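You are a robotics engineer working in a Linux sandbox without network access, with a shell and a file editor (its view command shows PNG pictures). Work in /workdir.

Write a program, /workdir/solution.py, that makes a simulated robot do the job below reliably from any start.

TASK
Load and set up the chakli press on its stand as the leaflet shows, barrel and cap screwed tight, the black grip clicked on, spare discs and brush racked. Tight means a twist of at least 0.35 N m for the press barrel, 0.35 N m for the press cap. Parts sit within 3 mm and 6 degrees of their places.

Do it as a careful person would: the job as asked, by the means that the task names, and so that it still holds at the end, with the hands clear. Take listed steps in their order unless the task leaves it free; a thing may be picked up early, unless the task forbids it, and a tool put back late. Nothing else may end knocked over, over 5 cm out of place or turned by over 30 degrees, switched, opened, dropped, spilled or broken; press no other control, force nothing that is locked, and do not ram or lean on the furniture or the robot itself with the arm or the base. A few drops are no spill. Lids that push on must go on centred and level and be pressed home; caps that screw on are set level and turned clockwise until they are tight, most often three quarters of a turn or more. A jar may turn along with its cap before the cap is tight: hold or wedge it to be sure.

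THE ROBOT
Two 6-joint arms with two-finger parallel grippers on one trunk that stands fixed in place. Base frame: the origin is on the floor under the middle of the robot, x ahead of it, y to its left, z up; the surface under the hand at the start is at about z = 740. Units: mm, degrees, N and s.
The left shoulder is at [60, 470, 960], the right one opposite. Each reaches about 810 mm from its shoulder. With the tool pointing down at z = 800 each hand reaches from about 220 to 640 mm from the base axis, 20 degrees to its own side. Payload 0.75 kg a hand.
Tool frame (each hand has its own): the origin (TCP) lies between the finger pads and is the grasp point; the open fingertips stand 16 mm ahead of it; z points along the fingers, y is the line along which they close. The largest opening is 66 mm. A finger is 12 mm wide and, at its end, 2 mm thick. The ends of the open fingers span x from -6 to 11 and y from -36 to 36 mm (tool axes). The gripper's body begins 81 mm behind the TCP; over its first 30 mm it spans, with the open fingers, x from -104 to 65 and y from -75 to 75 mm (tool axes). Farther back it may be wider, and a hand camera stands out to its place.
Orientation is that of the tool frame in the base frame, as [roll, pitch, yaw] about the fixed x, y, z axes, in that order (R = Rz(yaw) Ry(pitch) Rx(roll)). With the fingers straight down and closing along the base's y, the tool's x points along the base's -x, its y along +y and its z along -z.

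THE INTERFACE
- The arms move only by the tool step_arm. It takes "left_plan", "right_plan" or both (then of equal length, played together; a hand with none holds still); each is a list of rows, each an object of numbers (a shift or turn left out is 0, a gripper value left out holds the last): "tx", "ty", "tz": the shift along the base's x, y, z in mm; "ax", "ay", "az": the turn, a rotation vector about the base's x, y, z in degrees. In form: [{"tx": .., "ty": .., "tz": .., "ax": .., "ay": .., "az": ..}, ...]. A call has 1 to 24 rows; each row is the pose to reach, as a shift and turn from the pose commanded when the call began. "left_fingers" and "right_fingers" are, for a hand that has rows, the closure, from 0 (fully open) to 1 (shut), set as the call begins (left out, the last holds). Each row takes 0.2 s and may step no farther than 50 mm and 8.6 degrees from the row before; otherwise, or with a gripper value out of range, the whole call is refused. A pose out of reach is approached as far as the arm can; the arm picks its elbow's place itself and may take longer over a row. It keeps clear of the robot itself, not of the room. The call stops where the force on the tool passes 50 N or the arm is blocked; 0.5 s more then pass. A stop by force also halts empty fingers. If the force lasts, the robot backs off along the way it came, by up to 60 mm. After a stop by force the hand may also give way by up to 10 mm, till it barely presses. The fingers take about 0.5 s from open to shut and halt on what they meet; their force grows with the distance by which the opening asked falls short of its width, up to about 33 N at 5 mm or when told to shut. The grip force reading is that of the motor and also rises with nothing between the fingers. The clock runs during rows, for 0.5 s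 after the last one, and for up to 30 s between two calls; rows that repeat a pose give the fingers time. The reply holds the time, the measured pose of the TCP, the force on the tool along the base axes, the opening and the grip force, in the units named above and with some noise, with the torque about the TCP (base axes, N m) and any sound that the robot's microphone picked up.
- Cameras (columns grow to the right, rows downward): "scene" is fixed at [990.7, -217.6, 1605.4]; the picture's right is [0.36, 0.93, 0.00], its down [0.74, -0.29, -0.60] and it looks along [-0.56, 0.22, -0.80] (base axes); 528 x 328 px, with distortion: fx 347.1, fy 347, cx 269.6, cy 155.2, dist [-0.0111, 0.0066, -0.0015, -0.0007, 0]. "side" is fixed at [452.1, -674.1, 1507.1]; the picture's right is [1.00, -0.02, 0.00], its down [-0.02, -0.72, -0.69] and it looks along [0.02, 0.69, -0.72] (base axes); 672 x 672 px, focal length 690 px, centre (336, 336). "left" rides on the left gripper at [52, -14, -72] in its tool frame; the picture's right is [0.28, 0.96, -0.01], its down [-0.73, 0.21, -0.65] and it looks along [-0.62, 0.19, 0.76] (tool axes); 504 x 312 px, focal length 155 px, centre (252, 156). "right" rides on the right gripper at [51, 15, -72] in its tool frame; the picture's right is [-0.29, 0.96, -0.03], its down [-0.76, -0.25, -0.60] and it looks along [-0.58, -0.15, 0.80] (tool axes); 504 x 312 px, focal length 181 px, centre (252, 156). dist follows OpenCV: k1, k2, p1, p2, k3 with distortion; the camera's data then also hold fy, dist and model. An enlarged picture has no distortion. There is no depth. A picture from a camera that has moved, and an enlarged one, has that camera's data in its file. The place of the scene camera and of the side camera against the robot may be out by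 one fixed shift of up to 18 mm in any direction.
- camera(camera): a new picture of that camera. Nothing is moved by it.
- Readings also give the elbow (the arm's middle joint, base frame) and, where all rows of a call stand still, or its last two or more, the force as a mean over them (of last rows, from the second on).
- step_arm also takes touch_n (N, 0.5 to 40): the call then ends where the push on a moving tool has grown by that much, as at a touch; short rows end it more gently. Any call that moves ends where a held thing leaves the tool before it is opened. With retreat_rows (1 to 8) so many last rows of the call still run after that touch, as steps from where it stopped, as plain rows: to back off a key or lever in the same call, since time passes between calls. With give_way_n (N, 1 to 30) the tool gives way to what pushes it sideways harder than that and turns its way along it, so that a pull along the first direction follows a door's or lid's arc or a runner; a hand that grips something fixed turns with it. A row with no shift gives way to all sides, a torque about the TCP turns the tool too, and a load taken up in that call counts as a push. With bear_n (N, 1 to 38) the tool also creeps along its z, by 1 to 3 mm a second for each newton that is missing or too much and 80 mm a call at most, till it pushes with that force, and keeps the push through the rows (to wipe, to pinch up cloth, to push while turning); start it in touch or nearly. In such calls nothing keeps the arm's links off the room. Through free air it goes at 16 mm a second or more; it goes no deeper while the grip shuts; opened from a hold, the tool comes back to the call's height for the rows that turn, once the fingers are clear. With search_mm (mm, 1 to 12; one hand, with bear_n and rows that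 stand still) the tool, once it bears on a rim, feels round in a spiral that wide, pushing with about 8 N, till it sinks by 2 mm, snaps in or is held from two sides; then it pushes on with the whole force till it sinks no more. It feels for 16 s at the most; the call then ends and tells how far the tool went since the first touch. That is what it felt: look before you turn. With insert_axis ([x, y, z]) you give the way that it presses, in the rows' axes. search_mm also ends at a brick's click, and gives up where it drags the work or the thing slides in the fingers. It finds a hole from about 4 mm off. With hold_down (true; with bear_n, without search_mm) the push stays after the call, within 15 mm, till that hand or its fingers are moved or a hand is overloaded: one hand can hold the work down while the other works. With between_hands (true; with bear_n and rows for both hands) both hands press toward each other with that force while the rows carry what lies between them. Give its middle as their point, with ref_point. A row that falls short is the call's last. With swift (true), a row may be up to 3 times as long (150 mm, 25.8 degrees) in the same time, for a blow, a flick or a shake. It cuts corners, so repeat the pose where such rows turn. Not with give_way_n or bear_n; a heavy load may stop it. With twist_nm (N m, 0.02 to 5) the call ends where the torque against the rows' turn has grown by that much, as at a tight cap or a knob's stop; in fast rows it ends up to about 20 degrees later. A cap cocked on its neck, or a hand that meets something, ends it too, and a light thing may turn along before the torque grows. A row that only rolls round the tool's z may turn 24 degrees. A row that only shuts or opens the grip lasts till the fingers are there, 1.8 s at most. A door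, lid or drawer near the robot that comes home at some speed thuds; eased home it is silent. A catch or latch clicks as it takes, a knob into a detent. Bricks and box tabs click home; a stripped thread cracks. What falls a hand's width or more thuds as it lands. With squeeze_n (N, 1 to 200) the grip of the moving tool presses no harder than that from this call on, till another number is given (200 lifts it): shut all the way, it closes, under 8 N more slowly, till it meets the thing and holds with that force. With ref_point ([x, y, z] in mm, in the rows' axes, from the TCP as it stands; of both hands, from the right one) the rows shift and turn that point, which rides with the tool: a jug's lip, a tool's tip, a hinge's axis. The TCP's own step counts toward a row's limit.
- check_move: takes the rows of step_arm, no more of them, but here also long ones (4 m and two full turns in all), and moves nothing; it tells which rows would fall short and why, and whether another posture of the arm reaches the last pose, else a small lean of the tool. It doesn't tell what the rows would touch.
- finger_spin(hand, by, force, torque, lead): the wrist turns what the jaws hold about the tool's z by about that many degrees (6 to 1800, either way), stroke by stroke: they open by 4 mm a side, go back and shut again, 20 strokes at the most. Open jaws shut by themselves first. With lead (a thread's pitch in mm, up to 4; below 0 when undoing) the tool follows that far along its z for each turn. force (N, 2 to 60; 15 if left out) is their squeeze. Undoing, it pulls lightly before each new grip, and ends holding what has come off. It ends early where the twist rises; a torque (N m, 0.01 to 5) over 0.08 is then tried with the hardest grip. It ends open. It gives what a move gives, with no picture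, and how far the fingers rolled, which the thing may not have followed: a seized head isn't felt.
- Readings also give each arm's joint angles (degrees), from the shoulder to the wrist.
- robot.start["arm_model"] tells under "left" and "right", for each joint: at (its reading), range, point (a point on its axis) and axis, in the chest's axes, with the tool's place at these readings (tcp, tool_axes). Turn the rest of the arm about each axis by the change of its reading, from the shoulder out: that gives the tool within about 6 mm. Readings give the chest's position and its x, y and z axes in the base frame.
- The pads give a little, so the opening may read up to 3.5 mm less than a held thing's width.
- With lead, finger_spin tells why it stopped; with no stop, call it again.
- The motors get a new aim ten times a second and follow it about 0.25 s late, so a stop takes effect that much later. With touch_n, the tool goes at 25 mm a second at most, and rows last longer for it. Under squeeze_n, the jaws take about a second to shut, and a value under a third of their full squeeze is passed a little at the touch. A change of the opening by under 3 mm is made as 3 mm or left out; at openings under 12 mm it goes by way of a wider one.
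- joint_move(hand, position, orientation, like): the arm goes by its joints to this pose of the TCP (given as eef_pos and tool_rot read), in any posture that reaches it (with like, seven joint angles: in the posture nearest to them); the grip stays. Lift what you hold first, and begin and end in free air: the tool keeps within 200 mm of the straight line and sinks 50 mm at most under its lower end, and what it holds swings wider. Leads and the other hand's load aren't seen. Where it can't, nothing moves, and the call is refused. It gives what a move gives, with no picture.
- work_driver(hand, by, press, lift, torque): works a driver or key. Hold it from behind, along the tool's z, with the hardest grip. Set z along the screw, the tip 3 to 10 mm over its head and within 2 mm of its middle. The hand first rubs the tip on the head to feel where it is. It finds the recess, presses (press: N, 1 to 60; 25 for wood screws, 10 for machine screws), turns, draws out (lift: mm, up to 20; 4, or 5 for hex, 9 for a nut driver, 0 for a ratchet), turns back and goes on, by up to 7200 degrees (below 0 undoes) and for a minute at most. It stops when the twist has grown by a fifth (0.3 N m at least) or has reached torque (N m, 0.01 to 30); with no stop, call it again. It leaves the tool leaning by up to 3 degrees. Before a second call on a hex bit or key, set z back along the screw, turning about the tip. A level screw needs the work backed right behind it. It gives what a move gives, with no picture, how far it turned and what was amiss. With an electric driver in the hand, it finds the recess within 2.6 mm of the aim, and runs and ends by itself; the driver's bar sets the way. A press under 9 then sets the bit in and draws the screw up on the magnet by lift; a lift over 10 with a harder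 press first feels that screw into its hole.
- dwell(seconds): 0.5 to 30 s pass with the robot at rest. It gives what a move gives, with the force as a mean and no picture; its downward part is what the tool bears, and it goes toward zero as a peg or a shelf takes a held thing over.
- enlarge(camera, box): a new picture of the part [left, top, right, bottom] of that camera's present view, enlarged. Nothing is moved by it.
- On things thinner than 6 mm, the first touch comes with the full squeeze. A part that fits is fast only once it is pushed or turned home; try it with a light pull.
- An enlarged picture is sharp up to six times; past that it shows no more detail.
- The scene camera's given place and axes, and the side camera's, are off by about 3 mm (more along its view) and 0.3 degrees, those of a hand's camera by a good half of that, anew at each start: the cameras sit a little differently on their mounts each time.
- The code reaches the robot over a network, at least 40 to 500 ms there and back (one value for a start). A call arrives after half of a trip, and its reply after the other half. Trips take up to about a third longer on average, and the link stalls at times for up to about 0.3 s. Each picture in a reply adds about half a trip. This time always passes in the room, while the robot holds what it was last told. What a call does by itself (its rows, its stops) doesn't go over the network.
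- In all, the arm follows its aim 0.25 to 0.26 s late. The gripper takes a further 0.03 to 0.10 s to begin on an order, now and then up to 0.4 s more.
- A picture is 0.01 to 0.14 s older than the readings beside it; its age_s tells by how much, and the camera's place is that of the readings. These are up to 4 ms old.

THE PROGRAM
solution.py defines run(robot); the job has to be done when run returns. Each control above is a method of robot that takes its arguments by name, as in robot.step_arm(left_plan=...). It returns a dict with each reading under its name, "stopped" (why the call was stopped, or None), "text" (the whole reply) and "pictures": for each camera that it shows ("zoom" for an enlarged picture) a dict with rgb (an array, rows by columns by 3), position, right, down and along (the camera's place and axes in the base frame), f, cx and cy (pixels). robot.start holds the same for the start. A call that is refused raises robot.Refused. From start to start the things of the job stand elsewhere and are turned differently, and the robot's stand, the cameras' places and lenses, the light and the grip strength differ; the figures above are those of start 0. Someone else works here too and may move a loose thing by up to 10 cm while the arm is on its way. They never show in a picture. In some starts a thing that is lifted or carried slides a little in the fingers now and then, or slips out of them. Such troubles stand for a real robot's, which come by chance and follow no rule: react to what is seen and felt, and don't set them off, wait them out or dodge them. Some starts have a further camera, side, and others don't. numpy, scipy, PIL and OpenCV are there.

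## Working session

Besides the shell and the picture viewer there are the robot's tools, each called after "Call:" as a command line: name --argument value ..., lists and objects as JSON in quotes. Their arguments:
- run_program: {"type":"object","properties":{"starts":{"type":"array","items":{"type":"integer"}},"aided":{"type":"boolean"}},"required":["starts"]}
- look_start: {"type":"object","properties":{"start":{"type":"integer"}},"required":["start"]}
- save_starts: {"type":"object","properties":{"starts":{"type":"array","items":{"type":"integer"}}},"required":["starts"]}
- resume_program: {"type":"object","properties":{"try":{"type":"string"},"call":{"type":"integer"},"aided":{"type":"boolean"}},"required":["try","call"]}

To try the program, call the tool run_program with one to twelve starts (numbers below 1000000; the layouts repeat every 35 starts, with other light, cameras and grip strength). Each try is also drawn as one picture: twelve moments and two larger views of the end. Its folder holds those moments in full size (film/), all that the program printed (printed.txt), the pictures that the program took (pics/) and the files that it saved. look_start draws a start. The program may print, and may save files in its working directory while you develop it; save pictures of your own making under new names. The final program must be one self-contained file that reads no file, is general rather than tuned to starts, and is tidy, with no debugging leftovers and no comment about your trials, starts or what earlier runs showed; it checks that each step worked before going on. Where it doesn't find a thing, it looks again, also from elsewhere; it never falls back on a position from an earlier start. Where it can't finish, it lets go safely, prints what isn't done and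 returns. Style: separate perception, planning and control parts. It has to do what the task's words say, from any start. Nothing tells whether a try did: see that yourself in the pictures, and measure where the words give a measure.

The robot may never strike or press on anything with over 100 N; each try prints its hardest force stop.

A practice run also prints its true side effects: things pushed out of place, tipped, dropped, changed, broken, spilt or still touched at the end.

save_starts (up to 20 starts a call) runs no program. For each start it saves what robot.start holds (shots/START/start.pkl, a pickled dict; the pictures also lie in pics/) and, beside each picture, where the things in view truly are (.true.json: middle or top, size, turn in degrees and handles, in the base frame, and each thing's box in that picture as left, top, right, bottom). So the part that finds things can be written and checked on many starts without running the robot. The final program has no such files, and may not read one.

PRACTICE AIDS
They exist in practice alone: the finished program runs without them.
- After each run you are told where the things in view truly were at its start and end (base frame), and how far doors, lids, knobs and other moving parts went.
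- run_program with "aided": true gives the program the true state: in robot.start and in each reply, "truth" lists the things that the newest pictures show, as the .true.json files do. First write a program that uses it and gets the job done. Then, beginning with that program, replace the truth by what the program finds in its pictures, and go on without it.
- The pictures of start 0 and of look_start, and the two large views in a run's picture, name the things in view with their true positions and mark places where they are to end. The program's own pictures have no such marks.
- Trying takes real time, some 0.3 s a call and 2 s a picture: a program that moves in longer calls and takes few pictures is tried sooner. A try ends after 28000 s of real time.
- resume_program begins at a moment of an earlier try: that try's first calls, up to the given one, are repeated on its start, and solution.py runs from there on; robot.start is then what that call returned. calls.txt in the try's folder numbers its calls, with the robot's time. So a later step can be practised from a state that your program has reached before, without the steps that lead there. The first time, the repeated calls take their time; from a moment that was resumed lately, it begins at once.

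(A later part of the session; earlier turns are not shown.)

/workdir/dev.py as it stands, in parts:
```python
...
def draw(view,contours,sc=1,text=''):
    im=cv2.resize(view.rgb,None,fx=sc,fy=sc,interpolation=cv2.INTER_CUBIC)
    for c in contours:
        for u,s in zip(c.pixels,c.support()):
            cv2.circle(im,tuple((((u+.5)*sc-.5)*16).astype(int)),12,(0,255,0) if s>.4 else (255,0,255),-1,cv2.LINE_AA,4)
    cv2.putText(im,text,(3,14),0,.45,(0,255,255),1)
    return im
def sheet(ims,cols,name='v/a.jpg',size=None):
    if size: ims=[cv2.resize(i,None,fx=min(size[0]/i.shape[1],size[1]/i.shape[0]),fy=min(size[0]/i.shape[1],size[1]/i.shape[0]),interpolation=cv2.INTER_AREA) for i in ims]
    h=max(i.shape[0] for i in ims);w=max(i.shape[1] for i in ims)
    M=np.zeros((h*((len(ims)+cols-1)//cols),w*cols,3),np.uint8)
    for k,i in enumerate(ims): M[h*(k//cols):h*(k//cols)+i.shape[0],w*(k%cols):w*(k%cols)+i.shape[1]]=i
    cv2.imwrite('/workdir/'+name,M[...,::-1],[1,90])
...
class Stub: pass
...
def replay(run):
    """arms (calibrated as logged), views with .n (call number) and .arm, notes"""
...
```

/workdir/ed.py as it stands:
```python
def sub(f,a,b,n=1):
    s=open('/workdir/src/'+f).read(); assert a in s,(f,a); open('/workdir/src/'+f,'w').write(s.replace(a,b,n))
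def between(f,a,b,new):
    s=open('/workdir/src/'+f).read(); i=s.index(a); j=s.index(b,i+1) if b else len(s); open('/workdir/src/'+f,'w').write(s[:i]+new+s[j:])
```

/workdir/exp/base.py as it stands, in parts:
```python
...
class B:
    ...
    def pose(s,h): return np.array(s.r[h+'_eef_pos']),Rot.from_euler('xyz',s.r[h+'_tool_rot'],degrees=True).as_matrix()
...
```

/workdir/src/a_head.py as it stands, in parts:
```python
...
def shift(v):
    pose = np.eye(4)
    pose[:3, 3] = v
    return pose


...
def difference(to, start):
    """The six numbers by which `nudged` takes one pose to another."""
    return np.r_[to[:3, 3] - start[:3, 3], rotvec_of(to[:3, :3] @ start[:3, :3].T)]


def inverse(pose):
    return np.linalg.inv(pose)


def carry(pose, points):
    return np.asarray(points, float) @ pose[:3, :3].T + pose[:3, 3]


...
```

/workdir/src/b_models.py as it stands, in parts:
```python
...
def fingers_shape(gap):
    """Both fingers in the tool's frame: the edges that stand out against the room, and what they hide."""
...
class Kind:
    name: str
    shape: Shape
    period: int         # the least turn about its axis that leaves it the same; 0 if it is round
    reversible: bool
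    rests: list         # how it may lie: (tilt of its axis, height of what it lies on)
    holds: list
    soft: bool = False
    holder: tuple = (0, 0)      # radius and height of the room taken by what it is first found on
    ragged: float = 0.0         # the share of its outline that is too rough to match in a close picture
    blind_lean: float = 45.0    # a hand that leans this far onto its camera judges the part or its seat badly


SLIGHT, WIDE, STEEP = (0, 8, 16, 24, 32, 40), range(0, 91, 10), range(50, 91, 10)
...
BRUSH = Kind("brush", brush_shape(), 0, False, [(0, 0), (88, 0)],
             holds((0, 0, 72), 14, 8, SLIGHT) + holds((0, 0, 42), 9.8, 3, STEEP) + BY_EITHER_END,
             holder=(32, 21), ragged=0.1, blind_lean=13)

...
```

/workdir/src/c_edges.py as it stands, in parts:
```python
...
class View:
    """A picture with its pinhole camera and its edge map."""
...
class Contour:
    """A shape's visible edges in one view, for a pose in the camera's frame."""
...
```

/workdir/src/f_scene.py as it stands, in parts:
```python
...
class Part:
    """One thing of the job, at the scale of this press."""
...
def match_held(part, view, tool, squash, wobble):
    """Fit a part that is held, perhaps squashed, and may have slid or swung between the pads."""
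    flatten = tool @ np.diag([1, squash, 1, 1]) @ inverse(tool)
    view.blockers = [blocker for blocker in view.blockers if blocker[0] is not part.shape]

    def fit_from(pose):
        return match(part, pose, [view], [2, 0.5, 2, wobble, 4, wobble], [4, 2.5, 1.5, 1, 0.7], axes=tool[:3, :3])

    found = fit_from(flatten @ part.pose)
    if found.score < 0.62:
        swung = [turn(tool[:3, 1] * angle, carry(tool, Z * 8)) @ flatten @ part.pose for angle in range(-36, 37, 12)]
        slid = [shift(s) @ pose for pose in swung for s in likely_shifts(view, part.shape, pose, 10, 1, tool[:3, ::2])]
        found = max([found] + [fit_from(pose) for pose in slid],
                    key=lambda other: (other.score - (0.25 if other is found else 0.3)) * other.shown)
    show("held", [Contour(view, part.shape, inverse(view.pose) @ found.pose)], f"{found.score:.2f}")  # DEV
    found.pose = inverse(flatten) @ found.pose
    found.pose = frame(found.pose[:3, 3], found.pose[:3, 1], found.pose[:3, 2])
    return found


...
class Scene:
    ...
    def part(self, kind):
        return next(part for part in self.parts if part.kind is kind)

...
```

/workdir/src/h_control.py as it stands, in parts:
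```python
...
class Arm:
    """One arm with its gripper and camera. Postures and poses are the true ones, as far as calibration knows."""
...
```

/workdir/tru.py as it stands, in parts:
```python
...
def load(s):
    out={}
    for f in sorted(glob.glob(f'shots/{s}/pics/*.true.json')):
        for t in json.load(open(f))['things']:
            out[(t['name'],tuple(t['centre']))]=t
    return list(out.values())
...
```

```bash
cd /workdir; cat exp/bf.py; cat src/h_control.py; ls -la runs/059_start250
```

```text
"""bf.py RUN name : calls at which the named thing moved, with the hands' places"""
import sys; sys.path.insert(0,'/workdir')
from dev import *
run,name=sys.argv[1],sys.argv[2]
i=-1;last=None
for n,k,r in readlog(run,False):
    if n=='note': continue
    i+=1
    if 'left_eef_pos' not in r: continue
    for t in r.get('truth') or []:
        if name in t['name'] and 'centre' in t:
            v=np.r_[t['centre'],t['yaw'],t['tilt']]
            if last is None or length(v[:3]-last[:3])>1.5 or abs(v[4]-last[4])>2:
                print(i,n,round(r['clock']),v.round(1),'L',np.round(r['left_eef_pos']),'R',np.round(r['right_eef_pos']),np.round(r['right_tool_rot']),r['right_finger_gap'])
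                last=v
            break


# ============================================================================ control

ROW_TIME = 0.2
ROW_KEYS = ("tx", "ty", "tz", "ax", "ay", "az")
STIFFNESS = np.array([1.2, 4.5, 4.5, 1.3, 4.5, 0.17])   # N m for each degree that a joint trails its command


class Mishap(Exception):
    """Something went otherwise than planned; the step can be tried again."""


class Stuck(Exception):
    """The job cannot go on."""


class Lag:
    """Learns how far each joint stays behind its command: by its load and by the way that it last turned."""

    def __init__(self):
        # per joint: constant, times load, times direction, times direction and load
        self.terms = np.array([[0, 0, 0.12, 0], [0, -0.13, 0.28, 0.056], [0, -0.10, 0, 0.07],
                               [0, -0.8, 0, 0], [0, -0.55, 0.11, 0], [0, 0, 0.08, 0]], float)
        self.spread = np.array([np.diag([0.08, s, 0.08, s]) ** 2 for s in (0, 0.02, 0.02, 0.3, 0.2, 0.3)])

    @staticmethod
    def features(load, direction):
        return np.stack([np.ones_like(load), load, direction, direction * np.abs(load)], axis=-1)

    def predict(self, load, direction):
        return (self.features(load, direction) * self.terms).sum(axis=-1)

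    def learn(self, load, direction, lag, joints):
        for j in joints:
            f = self.features(load, direction)[j]
            self.spread[j] += np.diag([0.004, 0, 0.004, 0]) ** 2
            gain = self.spread[j] @ f / (f @ self.spread[j] @ f + 0.22 ** 2)
            self.terms[j] += gain * (lag[j] - f @ self.terms[j])
            self.spread[j] -= np.outer(gain, f @ self.spread[j])


class Arm:
    """One arm with its gripper and camera. Postures and poses are the true ones, as far as calibration knows."""

    def __init__(self, robot, name):
        self.robot, self.name = robot, name
        self.chain = Chain(robot.start["arm_model"][name], robot.start[f"{name}_eef_pos"])
        self.side = np.sign(self.chain.shoulder[1])
        self.offsets = np.zeros(6)
        self.read(robot.start)
        self.lens = View(robot.start["pictures"][name])
        self.mount = inverse(self.pose) @ self.lens.pose
        self.command = self.measured
        self.command_known = False
        self.direction = np.zeros(6)
        self.lag = Lag()
        self.snapped = False            # whether a snap has been heard since this was last cleared
        self.load = self.hold = None    # the part in the hand, and how it was taken
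        self.grasp = None               # the tool's pose in that part's frame

    def read(self, reply):
        def value(key):
            return np.array(reply[f"{self.name}_{key}"], float)
        q = value("joint angles")[JOINTS] * self.chain.signs
        roll, pitch, yaw = value("tool_rot")
        pose = shift(value("eef_pos")) @ turn(Z * yaw) @ turn(Y * pitch) @ turn(X * roll)
        miss = np.r_[difference(pose, self.chain.pose(q)), np.zeros(6)]
        weights = np.repeat([0.4, 1, 1], [3, 3, 6])
        slopes = np.r_[self.chain.jacobian(q), np.eye(6)] * weights[:, None]
        self.measured = q + np.linalg.lstsq(slopes, miss * weights, rcond=None)[0]
        self.gap, self.force, self.torque = float(value("finger_gap")), value("ft_force"), value("ft_torque")

    @property
    def q(self):
        return self.measured + self.offsets

    @property
    def pose(self):
        return self.chain.pose(self.q)

    def call(self, control, **arguments):
        try:
            reply = getattr(self.robot, control)(**arguments)
        except self.robot.Refused as refusal:
            raise Mishap(f"the {self.name} arm refused a move: {refusal}") from None
        self.read(reply)
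        self.snapped |= "snap" in reply["text"].partition("heard")[2]
        return reply

    def send(self, commands, **options):
        """Run one row for each commanded posture."""
        for batch in np.array_split(commands, -(-len(commands) // 24)):
            start = self.chain.pose(self.command)
            rows = [dict(zip(ROW_KEYS, difference(pose, start).round(3).tolist())) for pose in self.chain.pose(batch)]
            reply = self.call("step_arm", **{f"{self.name}_plan": rows}, **options)
            self.command = batch[-1]
            if reply["stopped"]:
                self.forget_command()
                if "twist_nm" not in options:
                    raise Mishap(f"the {self.name} arm was stopped: {reply['stopped']}")
                break
        return reply

    def forget_command(self):
        """After the robot has set the command by itself, take it to be where the arm rests."""
        self.direction = np.zeros(6)
        self.command = self.commands_for(self.q, self.direction)
        self.command_known = False

    def commands_for(self, postures, directions):
        return postures - self.offsets + self.lag.predict(self.chain.weight_torques(postures), directions)

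    def follow(self, path, speed, rest=1, learn=True, force=None, **options):
        """Move through postures that lie close together, easing in and out, perhaps exerting a force."""
        before = self.q
        postures = timed(self.chain, np.vstack([before, path]), speed)
        directions = []
        for step in np.diff(np.vstack([before, postures]), axis=0):
            self.direction = np.where(np.abs(step) > 0.04 / len(postures), np.sign(step), self.direction)
            directions.append(self.direction)
        commands = self.commands_for(postures, np.array(directions))
        if force is not None:
            commands, learn = commands + self.chain.torques(postures[-1], force) / STIFFNESS, False
        reply = self.send(short_steps(self.chain, [self.command, *commands, *[commands[-1]] * rest]), **options)
        note("lag", self.name, self.q, self.direction, self.command - self.measured, postures[-1], self.q - before, speed, self.command_known and learn)  # DEV
        if np.abs(self.q - postures[-1]).max() > 3.5:
            self.command_known = False
        if learn and self.command_known:
            moved = np.flatnonzero((self.q - before) * self.direction > 0.08)
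            self.lag.learn(self.chain.weight_torques(self.q), self.direction, self.command - self.measured, moved)
        return reply

    def jump(self, q):
        """Go to a posture in free air by the joints, which also tells where the command stands."""
        self.direction = np.sign(q - self.q)
        command = self.commands_for(q, self.direction)
        m = self.chain.pose(command)
        angles = np.degrees([np.arctan2(m[2, 1], m[2, 2]), -np.arcsin(m[2, 0]), np.arctan2(m[1, 0], m[0, 0])])
        like = np.insert(command * self.chain.signs, 2, 0)
        reply = self.call("joint_move", hand=self.name, position=m[:3, 3].tolist(), orientation=angles.tolist(),
                          like=like.tolist())
        self.command, self.command_known = command, not reply["stopped"]

    def line_to(self, pose, speed, **options):
        return self.follow(straight(self.chain, self.pose, pose), speed, **options)

    def exert(self, pose, push=0.0, twist=0.0):
        """Push down (N) and twist clockwise (N m) on what keeps the tool at a pose; with neither, relax there."""
        q, self.direction = self.chain.solve(pose), np.zeros(6)
        command = self.commands_for(q, self.direction) + self.chain.torques(q, -Z * push, -Z * twist) / STIFFNESS
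        return self.send(short_steps(self.chain, [self.command, (self.command + command) / 2, command]))

    def roll(self, angle):
        """Turn the wrist's command alone, slowly."""
        return self.send(self.command + np.outer(np.linspace(0, angle, 2 + int(abs(angle))), np.eye(6)[5]))

    def look(self, points=None, margin=0):
        """A picture by the hand's camera, enlarged to what lies within a margin (mm) of some points."""
        camera, size = self.pose @ self.mount, self.lens.size
        middle, half = size / 2, size / 2
        if points is not None:
            seen = carry(inverse(camera), np.reshape(points, (-1, 3)))
            pixels = self.lens.project(np.r_[seen + (X + Y) * margin, seen - (X + Y) * margin]).clip(0, size)
            half = size / 2 * max((np.ptp(pixels, axis=0) / size).max(), 1 / 5)
            middle = np.clip((pixels.min(axis=0) + pixels.max(axis=0)) / 2, half, size - half)
        box = np.r_[middle - half, middle + half].round().astype(int).tolist()
        view = View(self.robot.enlarge(camera=self.name, box=box)["pictures"]["zoom"])
        view.joints = self.measured
        if self.load:
            self.load.pose = self.pose @ inverse(self.grasp)
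        return self.seat(view, self.pose)

    def seat(self, view, tool):
        """Give a picture the pose of this arm's camera for a pose of the tool, with all that the hand hides."""
        view.pose = tool @ self.mount
        view.blockers = [(fingers_shape(round(self.gap)), inverse(self.mount), 1.0)]
        if self.load:
            view.blockers.append((self.load.shape, inverse(self.grasp @ self.mount), 1.0))
        return view

    def set_gap(self, gap, rows=2, **options):
        closure = float(np.clip(1 - gap / WIDEST, 0, 1))
        return self.send(np.tile(self.command, (rows, 1)), **{f"{self.name}_fingers": closure}, **options)

    def widen(self, gap):
        """Open the fingers in the least steps that they make, so that they strike nothing hard."""
        for step in np.linspace(self.gap, gap, max(1, int((gap - self.gap) / 3.2)) + 1)[1:]:
            self.set_gap(step, rows=2)


def straight(chain, start, end):
    """Postures along the straight way between two poses."""
    six = difference(end, start)
    count = int(max(length(six[:3]) / 8, length(six[3:]) / 4)) + 1
    return chain.solve(chain.within_reach([nudged(start, six * (i + 1) / count) for i in range(count)], 18))


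def row_lengths(chain, postures, longest, widest):
    """The steps between postures, counted in rows of the given length (mm) and turn (degrees)."""
    poses = chain.pose(postures)
    steps = np.array([difference(b, a) for a, b in zip(poses, poses[1:])])
    return np.maximum(np.linalg.norm(steps[:, :3], axis=1) / longest, np.linalg.norm(steps[:, 3:], axis=1) / widest)


def timed(chain, path, speed):
    """One posture for each row along a path, at this speed (mm/s) between a slow start and a slow end."""
    lengths = row_lengths(chain, path, speed * ROW_TIME, min(7.0, speed / 8))
    marks = np.r_[0, np.cumsum(np.maximum(lengths, np.abs(np.diff(path, axis=0)).max(axis=1) / 10) + 1e-9)]
    rows = np.arange(int(marks[-1] + min(2.2, 2.5 * marks[-1])) + 1)
    pace = np.minimum(1, np.minimum((rows + 1) / 2, (rows[::-1] + 0.5) / 3.2))
    return np.array([np.interp(np.cumsum(pace) / pace.sum() * marks[-1], marks, joint) for joint in path.T]).T


def short_steps(chain, commands):
    """The commands after the first, with more put in where a row would step too far."""
    commands = np.array(commands)
    counts = row_lengths(chain, commands, 48, 8.3).astype(int) + 1
    return np.vstack([np.linspace(a, b, n + 1)[1:] for a, b, n in zip(commands, commands[1:], counts)])
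total 60112
drwxr-xr-x   5 agent agent     4096 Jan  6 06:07 .
drwxr-xr-x 302 agent agent    12288 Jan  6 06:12 ..
-rw-r--r--   1 agent agent    19074 Jan  1  1970 calls.txt
drwxr-xr-x   2 agent agent     4096 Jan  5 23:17 film
-rw-r--r--   1 agent agent  1438170 Jan  1  1970 film.png
-rw-r--r--   1 agent agent 57017019 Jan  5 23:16 log.pkl
-rw-r--r--   1 agent agent    35205 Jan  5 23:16 log.txt
drwxr-xr-x   2 agent agent     4096 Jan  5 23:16 ov
drwxr-xr-x   2 agent agent    20480 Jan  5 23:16 pics
-rw-r--r--   1 agent agent       63 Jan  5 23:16 printed.txt
-rw-r--r--   1 agent agent  2828729 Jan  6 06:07 scene.pkl
-rw-r--r--   1 agent agent   143381 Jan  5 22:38 solution.py
```

```bash
cd /workdir; cat devhead.py devtail.py; cat build.py; for r in runs/05[4-9]_*; do n=$(grep -c "held brush" $r/log.txt); echo -n "$(basename $r | sed s/start//):$n "; done
```

```text
import os
os.environ['OPENBLAS_NUM_THREADS']='1'; os.environ['OMP_NUM_THREADS']='1'
SKIP_DISCS=False

# ---- development wrapper
import pickle as _pk, time as _tm, traceback as _tb
np.set_printoptions(precision=2,suppress=True,linewidth=200)
class _Rec:
    def __init__(s,robot):
        s._r=robot; s.start=robot.start; s.Refused=robot.Refused; s.f=open('log.pkl','wb'); s.n=0; s.clock=0; s.truth={}; s.last=robot.start
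        s.t=open('log.txt','w'); s.put('start',{},robot.start)
    def put(s,n,k,r):
        r=dict(r)
        if r.get('pictures'): r['pictures']={c:{**p,'rgb':cv2.imencode('.png',np.ascontiguousarray(p['rgb']),[16,1])[1].tobytes()} for c,p in r['pictures'].items()}
        _pk.dump((n,k,r),s.f); s.f.flush()
    def __getattr__(s,n):
        def f(**k):
            s.n+=1
            try: r=getattr(s._r,n)(**k)
            except s.Refused as e:
                s.put(n,k,{'refused':str(e)}); say('REFUSED',n,str(e)[:200]); raise
            s.put(n,k,r); s.clock=r.get('clock',s.clock); s.last=r
            if r.get('stopped'): say('STOPPED',n,r['stopped'])
            for l in r.get('text','').split('\n'):
                if any(w in l.lower() for w in ('sound','heard','thud','click','crack')): say('SOUND',l[:200])
            return r
        return f
def note(kind,*a): _pk.dump(('note',kind,a),REC.f)
def say(*a): print(f'[{REC.n} {REC.clock:.0f}s cpu{_tm.process_time():.0f}]',*[round(float(x),2) if isinstance(x,(float,np.floating)) else x for x in a],file=REC.t,flush=True)
def show(tag,contours,text=''):
    v=contours[0].view; im=v.rgb.copy()
    for c in contours:
        for u,s in zip(c.pixels,c.support()): cv2.circle(im,tuple((u*16).astype(int)),12,(0,255,0) if s>.4 else (255,0,255),-1,cv2.LINE_AA,4)
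    cv2.putText(im,f'{REC.n} {tag} {text}',(3,14),0,.45,(0,255,255),1); os.makedirs('ov',exist_ok=True)
    cv2.imwrite(f'ov/{REC.n:04d}_{tag.replace(" ","_")}.jpg',im[...,::-1],[1,85])
_run=run
def run(robot):
    global REC
    cv2.setNumThreads(1)
    REC=_Rec(robot)
    try: _run(REC)
    except Exception:
        say(_tb.format_exc()); print('CRASH',_tb.format_exc()[-300:])
    import resource
    say('END mem',resource.getrusage(0).ru_maxrss//1024)
"""build.py [exp/eN.py | final]"""
import sys,glob,re
a=sys.argv[1] if len(sys.argv)>1 else ''
src=''.join(open(f).read() for f in sorted(glob.glob('/workdir/src/[a-z]_*.py')))
if a=='final': out=''.join(l for l in src.splitlines(True) if not l.rstrip().endswith('# DEV'))
else: out=open('/workdir/devhead.py').read()+src+('\n'+open(a).read() if a else '')+open('/workdir/devtail.py').read()
compile(out,'solution.py','exec'); open('/workdir/solution.py','w').write(out); print(len(out.splitlines()),'lines')
054_188:1 054_201:0 054_202:5 054_203:1 054_204:1 054_205:0 054_206:1 054_207:1 054_208:1 054_209:1 054_210:1 054_211:1 055_205: 056_205:2 056_212:0 056_214:2 056_215:1 056_216:1 056_217:1 056_218:2 056_219:1 056_220:1 056_221:1 056_222:1 056_223:1 057_205:1 057_212:1 057_224:1 057_225:0 057_227:2 057_228:3 057_229:1 057_230:1 057_231:1 057_232:1 057_233:1 057_234:1 058_225:1 058_228:3 058_235:1 058_236:0 058_237:1 058_238:1 058_239:1 058_240:1 058_241:1 058_242:1 058_243:1 058_244:1 059_236:1 059_245:2 059_246:1 059_247:1 059_249:0 059_250:4 059_251:1 059_252:0 059_253:2 059_254:1 059_255:1 059_256:1 grep: runs/055_start205/log.txt: No such file or directory
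```

```bash
cd /workdir; cat dev.py; grep -h "held brush" runs/059_*/log.txt runs/054_start202/log.txt runs/05[78]_start228/log.txt| cut -c1-150; ls shots | tr '\n' ' '; cat runs/060_start264/pics/888_zoom.json; ls runs/060_start264/pics | head -8
```

```text
import os
os.environ['OPENBLAS_NUM_THREADS']='1'
import glob,pickle,json,time,itertools
for _f in sorted(glob.glob('/workdir/src/[a-y]_*.py')): exec(compile(open(_f).read(),_f,'exec'))
np.set_printoptions(precision=2,suppress=True,linewidth=170)
from scipy.spatial.transform import Rotation as Rot
def rpose(r,h):
    P=shift(r[h+'_eef_pos']); P[:3,:3]=Rot.from_euler('xyz',r[h+'_tool_rot'],degrees=True).as_matrix(); return P
def draw(view,contours,sc=1,text=''):
    im=cv2.resize(view.rgb,None,fx=sc,fy=sc,interpolation=cv2.INTER_CUBIC)
    for c in contours:
        for u,s in zip(c.pixels,c.support()):
            cv2.circle(im,tuple((((u+.5)*sc-.5)*16).astype(int)),12,(0,255,0) if s>.4 else (255,0,255),-1,cv2.LINE_AA,4)
    cv2.putText(im,text,(3,14),0,.45,(0,255,255),1)
    return im
def sheet(ims,cols,name='v/a.jpg',size=None):
    if size: ims=[cv2.resize(i,None,fx=min(size[0]/i.shape[1],size[1]/i.shape[0]),fy=min(size[0]/i.shape[1],size[1]/i.shape[0]),interpolation=cv2.INTER_AREA) for i in ims]
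    h=max(i.shape[0] for i in ims);w=max(i.shape[1] for i in ims)
    M=np.zeros((h*((len(ims)+cols-1)//cols),w*cols,3),np.uint8)
    for k,i in enumerate(ims): M[h*(k//cols):h*(k//cols)+i.shape[0],w*(k%cols):w*(k%cols)+i.shape[1]]=i
    cv2.imwrite('/workdir/'+name,M[...,::-1],[1,90])
def S(s): return np.diag([s,s,s,1.])
def note(*a): pass
def say(*a): print(*[round(float(x),2) if isinstance(x,(float,np.floating)) else x for x in a])
def show(*a): pass
def readlog(run,pics=True):
    if not os.path.isdir(run): run=glob.glob(f'/workdir/runs/{run}')[0]
    f=open(run+'/log.pkl','rb')
    while True:
        try: n,k,r=pickle.load(f)
        except Exception: return
        if n!='note' and pics:
            for p in (r.get('pictures') or {}).values(): p['rgb']=cv2.imdecode(np.frombuffer(p['rgb'],np.uint8),1)
        yield n,k,r
def plot(series,title='',size=(480,330),lines=False,xl=None,yl=None):
    im=np.full((size[1],size[0],3),255,np.uint8); A=np.vstack([np.c_[x,y] for x,y in series]); lo,hi=A.min(0),A.max(0)
    if xl: lo[0],hi[0]=xl
    if yl: lo[1],hi[1]=yl
    f=lambda p:(np.array([30,size[1]-18])+(np.array(p)-lo)/(hi-lo+1e-9)*[size[0]-40,-size[1]+30]).astype(int)
    for a in (0,1):
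        r=(hi[a]-lo[a])/5+1e-9; st=10**np.floor(np.log10(r)); st*=5 if r/st>5 else 2 if r/st>2 else 1
        for t in np.arange(np.ceil(lo[a]/st),hi[a]/st)*st:
            p,q=lo.copy(),hi.copy(); p[a]=q[a]=t; cv2.line(im,f(p),f(q),(220,220,220) if abs(t)>1e-9 else (120,120,120)); cv2.putText(im,f'{t:.3g}',f(p)+([-8,13] if a==0 else [-29,3]),0,.33,(0,0,0))
    for (x,y),c in zip(series,itertools.cycle([(220,0,0),(0,0,220),(0,160,0),(200,120,0),(160,0,160),(0,160,160)])):
        P=f(np.c_[x,y])
        for p in P: cv2.circle(im,p,1,c,-1)
        if lines: cv2.polylines(im,[P.astype(np.int32)],False,c)
    cv2.putText(im,title,(40,14),0,.45,(0,0,0)); return im
class Stub: pass
def views009(run):
    V=[];tag=None
    for n,k,r in readlog(run):
        if n=='start': rb=Stub(); rb.start=r; A={h:Arm(rb,h) for h in('left','right')}
        if n=='note' and k!='lag': tag=k
        if n!='note' and 'left_eef_pos' in r: last=r
        if n=='enlarge':
            a=A[k['camera']]; a.read(last); v=View(r['pictures']['zoom']); v.arm=a; v.joints=a.measured; v.gap=a.gap; v.tag=tag; V.append(v)
    return A,V,rb.start
def seat(v):
    a=v.arm; v.pose=a.chain.pose(v.joints+a.offsets)@a.mount; v.blockers=[(fingers_shape(round(v.gap)),inverse(a.mount),1.0)]; return v
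def cal009(s):
    A,V,st=views009(f'009_start{s}'); stand,scale,c=pickle.load(open(f'/workdir/runs/009_start{s}/cal.pkl','rb'))
    for h,a in A.items(): a.offsets,a.mount=c[h]
    return A,[seat(v) for v in V],stand,scale
S009=[1,2,8,10,13,15,17,19,21,22,25,32]

def replay(run):
    """arms (calibrated as logged), views with .n (call number) and .arm, notes"""
    V=[];N={};i=-1
    for n,k,r in readlog(run):
        if n=='note': N.setdefault(k,[]).append((i,*r)); continue
        i+=1
        if n=='start': rb=Stub(); rb.start=r; A={h:Arm(rb,h) for h in('left','right')}; N['start']=r
        if 'left_eef_pos' in r: last=r
        if n=='enlarge' and k['camera'] in A:
            a=A[k['camera']]; a.read(last); v=View(r['pictures']['zoom']); v.arm=a; v.joints=a.measured; v.gap=a.gap; v.n=i; v.truth=r.get('truth'); V.append(v)
    for h,a in A.items(): a.offsets,a.mount=N['cal'][0][3][h]
    return A,[seat(v) for v in V],N
[843 1446s cpu51]   held brush 0.67 232 12.8 [-0.38  0.01  0.41] [ 0.38 -0.29  0.  ]
[833 1462s cpu46]   held brush 0.4 82 12.9 [ 0.28 -0.11 -0.54] [-0.37  0.33 -0.17]
[839 1469s cpu46]   held brush 0.41 80 12.9 [ 0.7  -0.11 -0.61] [-0.12  0.56 -0.06]
[800 1353s cpu53]   held brush 0.68 257 13.2 [ 0.92  0.32 -1.47] [-0.01 -1.45  0.  ]
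[902 1586s cpu57]   held brush 0.74 262 12.6 [0.24 0.43 1.2 ] [-1.35 -0.16  0.18]
[847 1539s cpu52]   held brush 0.47 112 12.6 [-0.46  0.1  -0.61] [-0.46  2.6  -0.12]
[852 1545s cpu53]   held brush 0.49 110 12.6 [ 0.34  0.14 -0.4 ] [-0.16  0.33 -0.04]
[856 1550s cpu53]   held brush 0.5 115 12.6 [0.51 0.34 0.22] [-0.37  0.15 -0.09]
[860 1555s cpu53]   held brush 0.43 122 12.6 [ 1.45 -0.32 -1.11] [1.04 0.21 0.23]
[805 1373s cpu44]   held brush 0.69 247 12.8 [ 0.33  0.12 -1.48] [ 0.04 -0.78 -0.01]
[827 1627s cpu49]   held brush 0.72 260 13.0 [-0.67 -0.04  0.7 ] [ 0.2   0.23 -0.06]
[847 1666s cpu50]   held brush 0.72 250 13.0 [ 1.67 -0.24 -1.21] [ 0.65  0.34 -0.09]
[813 1409s cpu45]   held brush 0.68 267 12.7 [-0.44 -0.29  1.12] [-0.24  0.53  0.07]
[867 1795s cpu54]   held brush 0.7 240 12.1 [ 0.26 -0.29  0.51] [ 0.44 -0.33  0.  ]
[855 1435s cpu46]   held brush 0.68 252 12.2 [-0.8  -0.29  2.43] [-0.25  0.43  0.04]
[815 1632s cpu45]   held brush 0.43 242 11.8 [-2.91 -0.1  -5.35] [-0.4   9.7  -0.08]
[817 1635s cpu45]   held brush 0.34 200 11.8 [-0.05  0.41  0.89] [ 0.65 -0.42  0.07]
[824 1647s cpu46]   held brush 0.45 97 11.8 [4.36 0.02 7.01] [ 0.26 -9.68  0.05]
[827 1653s cpu46]   held brush 0.51 92 11.8 [-3.9  -0.05  5.48] [-0.14 -0.42 -0.04]
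[830 1656s cpu46]   held brush 0.53 92 11.8 [-0.03  0.03  0.06] [-0.05  0.02 -0.02]
[1000 1696s cpu72]   held brush 0.43 115 13.0 [21.61  0.18 -2.41] [ 0.56 22.7   0.21]
[1045 1790s cpu81]   held brush 0.72 155 9.2 [-0.04 -0.17 -1.97] [0.   1.03 0.28]
[1061 1820s cpu82]   held brush 0.66 197 9.2 [ 0.44 -0.08  0.6 ] [0.02 1.94 0.04]
[865 1487s cpu50]   held brush 0.54 265 13.2 [-0.23 -0.29 -1.52] [ 0.99 -0.58 -0.28]
[885 1523s cpu51]   held brush 0.68 262 13.2 [ 2.7  -0.38 -0.54] [-0.17  3.25  0.03]
[888 1526s cpu51]   held brush 0.68 272 13.2 [ 0.42 -0.12 -0.73] [-0.16 -0.39  0.03]
0 1 10 11 12 13 14 15 17 18 19 2 20 21 22 23 24 25 26 27 28 29 3 30 31 32 33 34 35 35008 35015 36 37 38 4 43 5 50 6 7 70 700008 78 8 9 999985 {"position": [447.2, -32.8, 973.3], "right": [0.9747, 0.2058, -0.0868], "down": [0.2226, -0.8624, 0.4547], "along": [0.0187, -0.4625, -0.8864], "f": 660.7, "cx": 178.5, "cy": 252.2, "age_s": 0.04}000_left.json
000_left.png
000_right.json
000_right.png
000_scene.json
000_scene.png
000_side.json
000_side.png
```

Call:
save_starts --starts '[264]'

```text
shots/264: start.pkl, pics/000_scene.true.json, pics/000_right.true.json, pics/000_left.true.json, pics/000_side.true.json
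```

```bash
cd /workdir; cat > exp/bh.py <<'E'
"""collect held-brush views -> exp/bh.pkl"""
import sys,re; sys.path.insert(0,'/workdir')
from dev import *
out=[]
for run in sorted(glob.glob('/workdir/runs/059_*')):
    ns=[int(l[1:].split()[0]) for l in open(run+'/log.txt') if 'held brush' in l]
    if not ns: continue
    A,V,N=replay(run); scale=N['cal'][0][2]
    for v in V:
        if v.n in ns:
            tr={t['name']:t for t in v.truth or []}
            out.append(dict(run=run[-3:],n=v.n,rgb=v.rgb,f=v.f,c=v.centre,mount=v.arm.mount,tool=v.pose@inverse(v.arm.mount),gap=v.gap,scale=scale,truth=tr))
st=pickle.load(open('/workdir/shots/264/start.pkl','rb')); rb=Stub(); rb.start=st; a=Arm(rb,'right')
for n in (888,893,897,901):
    j=json.load(open(f'/workdir/runs/060_start264/pics/{n}_zoom.json')); j['rgb']=cv2.imread(f'/workdir/runs/060_start264/pics/{n}_zoom.png')[...,::-1]
    v=View(j); out.append(dict(run='264',n=n,rgb=v.rgb,f=v.f,c=v.centre,mount=a.mount,tool=v.pose@inverse(a.mount),gap=13,scale=1.05,truth={}))
pickle.dump(out,open('/workdir/exp/bh.pkl','wb'))
for o in out: print(o['run'],o['n'],o['scale'],o['tool'][2,:3],[ (k,np.round(t['centre'],1),t['tilt']) for k,t in o['truth'].items() if 'brush' in k])
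ims=[]
for o in out:
    c=o['rgb'].astype(np.float32); b=(c[...,2]-np.maximum(c[...,0],c[...,1]))/(c[...,2]+25)
    ims+= [o['rgb'],np.dstack([np.clip(b*500,0,255).astype(np.uint8)]*3)]
sheet(ims,8,size=(250,155))
E
python exp/bh.py
```

```text
236 843 1.0196351617366397 [ 0.  0. -1.] [('blue disc brush', array([299., -59., 835.]), 0)]
245 833 1.008997557536377 [ 0.41  0.   -0.91] [('blue disc brush', array([505., -77., 846.]), 1)]
245 839 1.008997557536377 [ 0.41  0.   -0.91] [('blue disc brush', array([506., -79., 837.]), 0)]
246 800 1.036690784012403 [-0.14  0.   -0.99] [('blue disc brush', array([313.,  11., 850.]), 1)]
247 902 0.9861413211689334 [-0.14  0.   -0.99] [('blue disc brush', array([ 325., -119.,  847.]), 1)]
250 847 1.0064743586997347 [ 0.27 -0.   -0.96] [('blue disc brush', array([448., -19., 848.]), 1)]
250 852 1.0064743586997347 [ 0.23 -0.01 -0.97] [('blue disc brush', array([448., -18., 843.]), 3)]
250 856 1.0064743586997347 [ 0.23 -0.01 -0.97] [('blue disc brush', array([448., -20., 842.]), 5)]
250 860 1.0064743586997347 [ 0.23 -0.01 -0.97] [('blue disc brush', array([451., -22., 846.]), 7)]
251 805 1.0112985936613457 [-0.14  0.   -0.99] [('blue disc brush', array([317., -29., 849.]), 0)]
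253 827 1.038359093445609 [-0.28 -0.   -0.96] [('blue disc brush', array([323.,  83., 796.]), 0)]
253 847 1.038359093445609 [-0.14  0.   -0.99] [('blue disc brush', array([430.,  56., 843.]), 0)]
254 813 1.0159025911177293 [-0.27  0.   -0.96] [('blue disc brush', array([ 327., -118.,  841.]), 0)]
255 867 0.9614041802213268 [-0. -0. -1.] [('blue disc brush', array([291., -43., 840.]), 0)]
256 855 0.9743327521358306 [-0.14  0.   -0.99] [('blue disc brush', array([ 282., -130.,  848.]), 0)]
264 888 1.05 [ 0.25  0.01 -0.97] []
264 893 1.05 [ 0.24 -0.   -0.97] []
264 897 1.05 [ 0.22  0.01 -0.97] []
264 901 1.05 [ 0.2   0.01 -0.98] []
```

View /workdir/v/a.jpg

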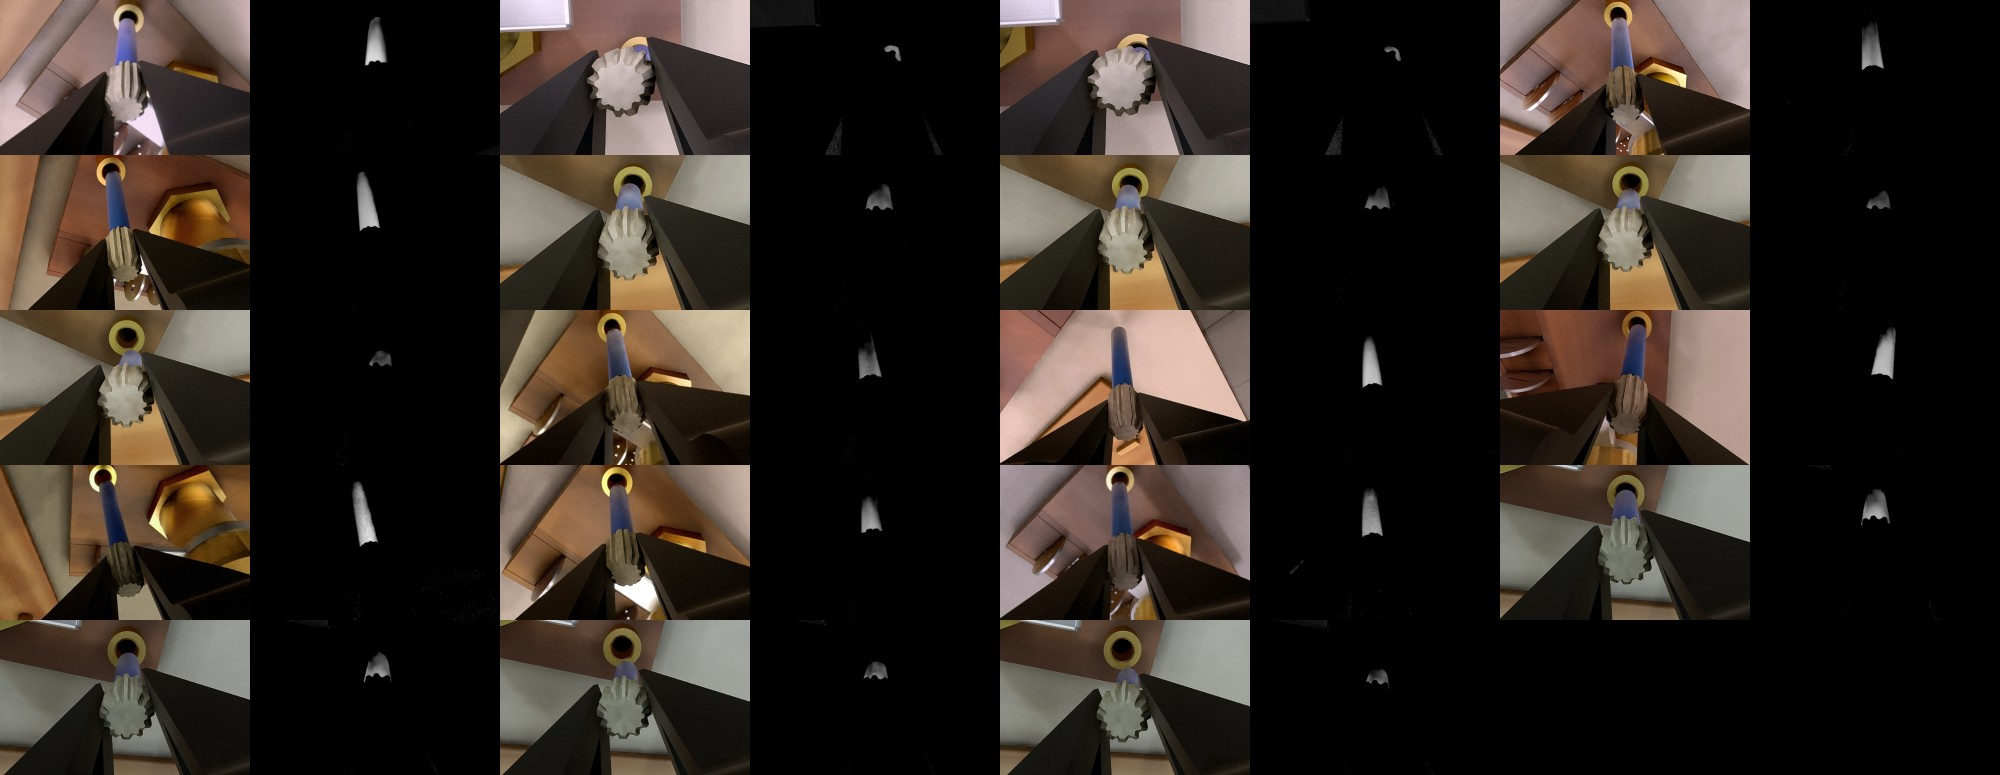

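```bash
cd /workdir; cat > exp/bh2.py <<'E'
import sys; sys.path.insert(0,'/workdir')
from dev import *
D=pickle.load(open('/workdir/exp/bh.pkl','rb'))
ims=[];first={}
def mk(o,rgb):
    P=o['tool']@o['mount']
    v=View(dict(rgb=rgb,f=o['f'],cx=o['c'][0]+.5,cy=o['c'][1]+.5,position=P[:3,3],down=P[:3,1],along=P[:3,2]))
    v.blockers=[(fingers_shape(round(o['gap'])),inverse(o['mount']),1.0)]; return v
for o in D:
    if o['run'] not in('245','250','264'): continue
    tool=o['tool']; part=Part(BRUSH,o['scale'])
    row=[]
    for mode in (0,1):
        part.pose=shift(carry(tool,np.array([4,0,8.]))-Z*72*o['scale'])
        c=o['rgb'].astype(np.float32)
        rgb=o['rgb'] if not mode else np.dstack([np.clip(2*(c[...,2]-0.65*c[...,0]),0,255).astype(np.uint8)]*3)
        v=mk(o,rgb); f=match_held(part,v,tool,1,1.5)
        sw=difference(f.pose,part.pose)[3:]@tool[:3,:3]
        row+=[round(f.score,2),int(f.shown),sw,(f.pose-part.pose)[:3,3]@tool[:3,:3]]
        ims.append(draw(v,[Contour(v,part.shape,inverse(v.pose)@f.pose)],1,f"{o['run']} {o['n']}")[:290,130:380])
    print(o['run'],o['n'],*row)
sheet(ims,8)
E
python exp/bh2.py
```

```text
245 833 0.44 85 [-0.69  0.2  -0.31] [0.39 0.52 0.04] 0.47 87 [-0.85 -0.12 -0.38] [-0.14  0.67  0.07]
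245 839 0.45 85 [-0.25  0.27 -0.11] [ 1.24  0.19 -0.44] 0.39 80 [-0.43 -0.77 -0.2 ] [-0.67  0.3  -0.42]
250 847 0.49 117 [0.04 1.86 0.01] [ 1.57  0.36 -0.13] 0.53 115 [ 1.3  -0.65  0.38] [-1.68 -1.51 -1.28]
250 852 0.51 110 [0.1  0.06 0.03] [-0.67  0.18 -0.57] 0.51 110 [ 1.17 -2.86  0.31] [-4.85 -1.53 -1.65]
250 856 0.48 112 [0.07 0.19 0.02] [-0.18  0.33 -0.23] 0.4 120 [ 0.27 -0.95  0.07] [-1.69  0.1  -0.8 ]
250 860 0.48 115 [1.29 0.96 0.29] [ 1.57 -1.51 -1.02] 0.29 110 [0.42 1.06 0.1 ] [ 0.94 -0.25  0.55]
264 888 0.44 202 [-3.6   8.04 -0.66] [ 0.59  2.89 -7.18] 0.54 120 [-1.19 -0.05 -0.31] [-8.74  0.97  6.82]
264 893 0.4 182 [-2.05  7.83 -0.34] [ 0.91  2.1  -8.35] 0.37 140 [ 0.48 -0.78  0.12] [-9.5  -0.52  1.13]
264 897 0.32 172 [-0.31 -0.22 -0.07] [-10.28   0.23  -8.94] 0.35 167 [-0.54 -0.52 -0.13] [ -9.69   0.62 -10.47]
264 901 0.45 85 [ -0.12 -10.29  -0.03] [-17.33   0.7   -1.59] 0.5 85 [ -0.14 -10.29  -0.04] [-18.21   0.56  -0.12]
```

View /workdir/v/a.jpg

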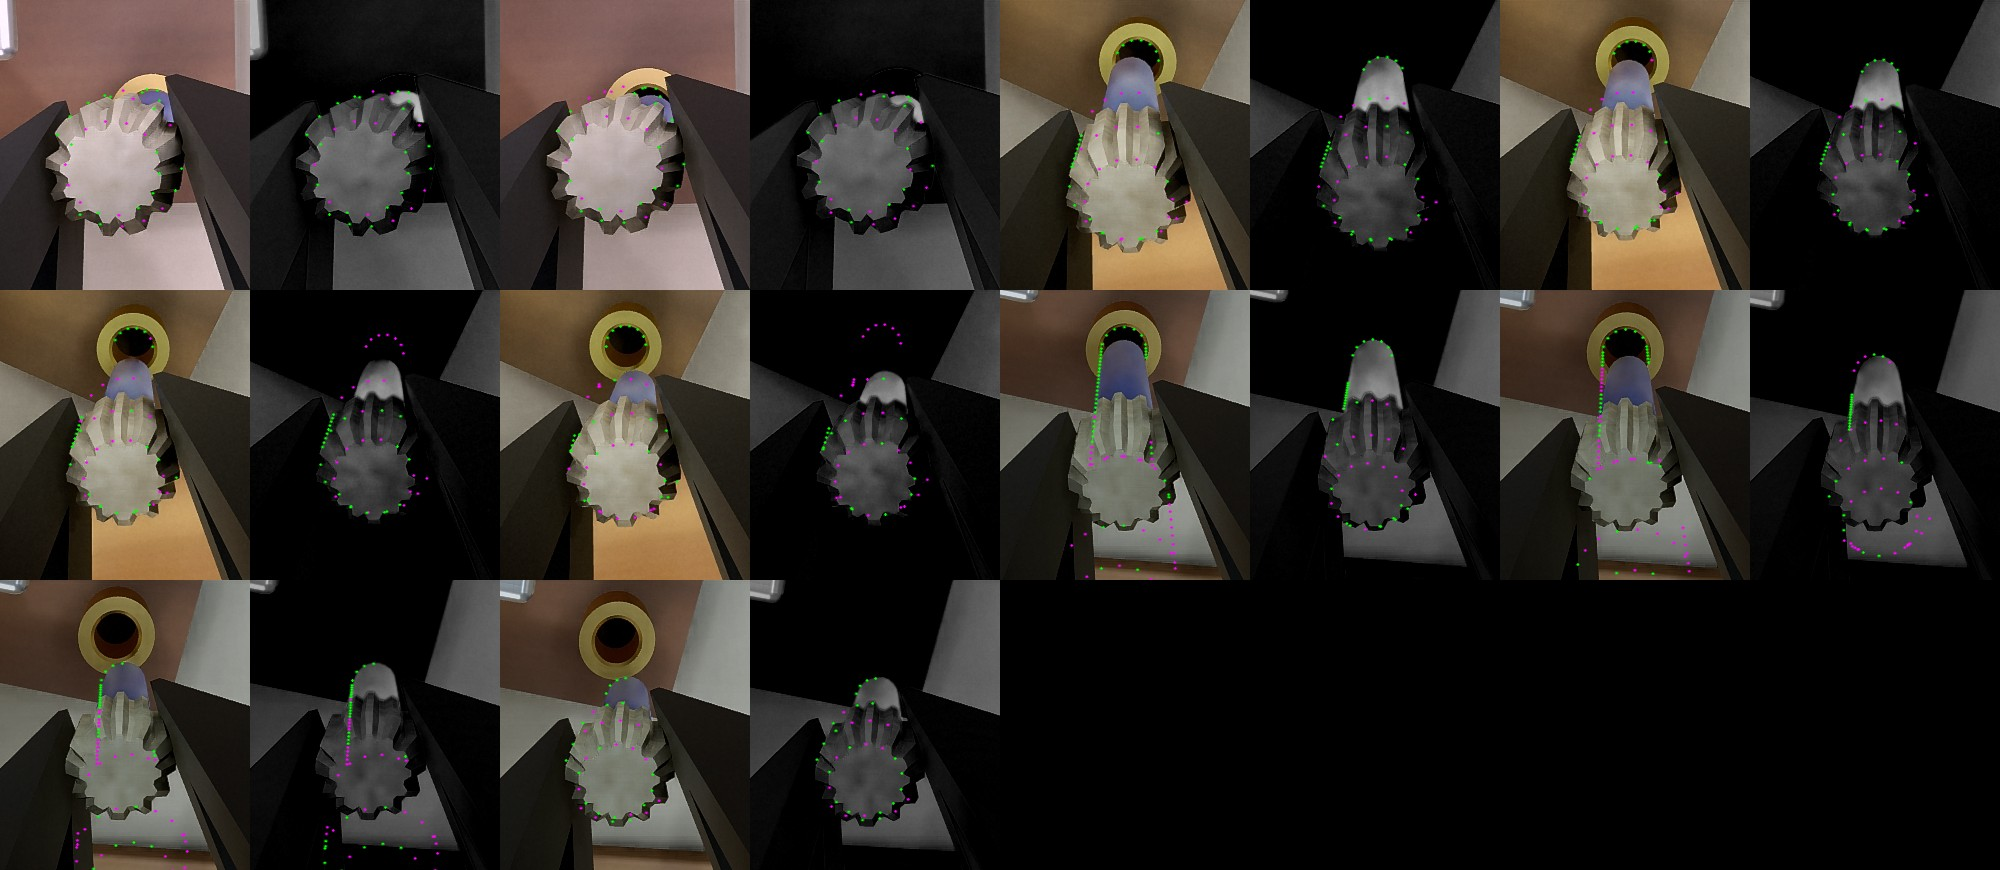

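```bash
cd /workdir; cat > e.py <<'E'
from ed import *
sub('b_models.py','''    blind_lean: float = 45.0    # a hand that leans this far onto its camera judges the part or its seat badly
''','''    blind_lean: float = 45.0    # a hand that leans this far onto its camera judges the part or its seat badly
    tint: tuple = ()            # a mix of red, green and blue in which it shows, but the brass behind it does not
''')
sub('b_models.py','ragged=0.1, blind_lean=13)','ragged=0.1, blind_lean=13, tint=(-1.3, 0, 2))')
sub('f_scene.py','''    view.blockers = [blocker for blocker in view.blockers if blocker[0] is not part.shape]
''','''    view.blockers = [blocker for blocker in view.blockers if blocker[0] is not part.shape]
    if part.kind.tint:
        view.rgb = cv2.transform(view.rgb, np.tile(part.kind.tint, (3, 1)))
''')
E
python e.py; cat > exp/bh2.py <<'E'
import sys; sys.path.insert(0,'/workdir')
from dev import *
D=pickle.load(open('/workdir/exp/bh.pkl','rb'))
ims=[];G={}
def mk(o,rgb):
    P=o['tool']@o['mount']
    v=View(dict(rgb=rgb,f=o['f'],cx=o['c'][0]+.5,cy=o['c'][1]+.5,position=P[:3,3],down=P[:3,1],along=P[:3,2]))
    v.blockers=[(fingers_shape(round(o['gap'])),inverse(o['mount']),1.0)]; return v
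for o in D:
    tool=o['tool']; row=[]
    for mode in (0,1):
        part=Part(BRUSH if mode else replace(BRUSH,tint=()),o['scale'])
        nominal=shift(carry(tool,np.array([4,0,8.]))-Z*72*o['scale'])
        part.pose=tool@inverse(G[o['run'],mode]) if (o['run'],mode) in G and o['run']!='253' else nominal
        v=mk(o,o['rgb']); f=match_held(part,v,tool,1,1.5)
        if f.good: G[o['run'],mode]=inverse(f.pose)@tool
        sw=difference(f.pose,nominal)[3:]@tool[:3,:3]
        row+=[round(f.score,2),int(f.shown),sw[:2].round(1),((f.pose-nominal)[:3,3]@tool[:3,:3]).round(1),'|']
    ims.append(draw(v,[Contour(v,part.shape,inverse(v.pose)@f.pose)],1,f"{o['run']} {o['n']}")[:290,150:360])
    print(o['run'],o['n'],*row)
sheet(ims,7)
E
python exp/bh2.py
```

```text
236 843 0.67 230 [ 0.3 -0.3] [-0.8 -0.2 -0.2] | 0.69 235 [ 0.4 -0.3] [-0.6 -0.2 -0.8] |
245 833 0.44 85 [-0.7  0.2] [0.4 0.5 0. ] | 0.4 85 [-0.6 -0.1] [ 0.3  0.5 -0.7] |
245 839 0.45 85 [-0.5  0.4] [ 1.2  0.2 -0. ] | 0.4 80 [-0.4 -0.8] [-0.7  0.3 -0.4] |
246 800 0.72 250 [-0.1 -1.6] [0.3 0.4 0.1] | 0.66 252 [-0.1 -1.5] [ 0.5  0.4 -0.6] |
247 902 0.73 262 [-1.4 -0.1] [-0.7  1.5  0.5] | 0.7 260 [-1.3  0.1] [-0.9  1.4  0.9] |
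250 847 0.49 117 [0.  1.9] [ 1.6  0.4 -0.1] | 0.51 107 [ 1.2 -0.5] [-1.9 -1.5 -0.8] |
250 852 0.53 115 [-0.1 -0.1] [-0.6  0.4 -1. ] | 0.52 107 [ 1.2 -2.8] [-5.1 -1.8 -1.2] |
250 856 0.43 122 [0.1 0.1] [ 0.2  0.5 -1.1] | 0.47 100 [ 1.4 -4.9] [-8.  -2.3 -1. ] |
250 860 0.36 115 [-0.3 -0.2] [-0.   0.6 -1.4] | 0.46 90 [ 1.5 -7. ] [-11.1  -2.6  -0.7] |
251 805 0.68 250 [-0.4 -0.7] [0.1 0.3 0.2] | 0.68 247 [-0.4 -0.6] [-0.1  0.3  0.7] |
253 827 0.73 262 [0.2 0.2] [ 0.6 -0.2  1.6] | 0.52 267 [ 0.3 -0.1] [ 0.4 -0.9  1.7] |
253 847 0.72 247 [0.4 0.1] [ 2.1 -0.4 -0.8] | 0.7 250 [0.3 0.1] [ 1.9 -0.4 -0.8] |
254 813 0.68 267 [-0.2  1. ] [ 0.2 -0.1  0.8] | 0.67 262 [-0.2 -0. ] [ 0.5  0.1 -1.4] |
255 867 0.71 230 [ 0.5 -0.3] [ 0.2 -0.6  1.1] | 0.67 230 [ 0.4 -0.2] [ 0.1 -0.7  1.6] |
256 855 0.68 250 [-0.2  0.3] [-0.8 -0.1  2.9] | 0.67 252 [-0.  -0.6] [ 0.1  0.  -1.2] |
264 888 0.44 202 [-3.6  8. ] [ 0.6  2.9 -7.2] | 0.47 112 [-0.5 -0.1] [-9.2  0.5  7.8] |
264 893 0.38 195 [-2.4  7.3] [-0.1  2.1 -6.1] | 0.45 92 [-0.5 -3.8] [-12.7   0.2   6.5] |
264 897 0.32 192 [-3.1 18.5] [  3.2   2.6 -10.4] | 0.42 87 [-0.4 -7.3] [-16.9   0.1   4.3] |
264 901 0.31 170 [-4.3  0. ] [ -8.7   3.9 -10.1] | 0.45 85 [-0.9 -9.7] [-19.9   0.6   3.5] |
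```

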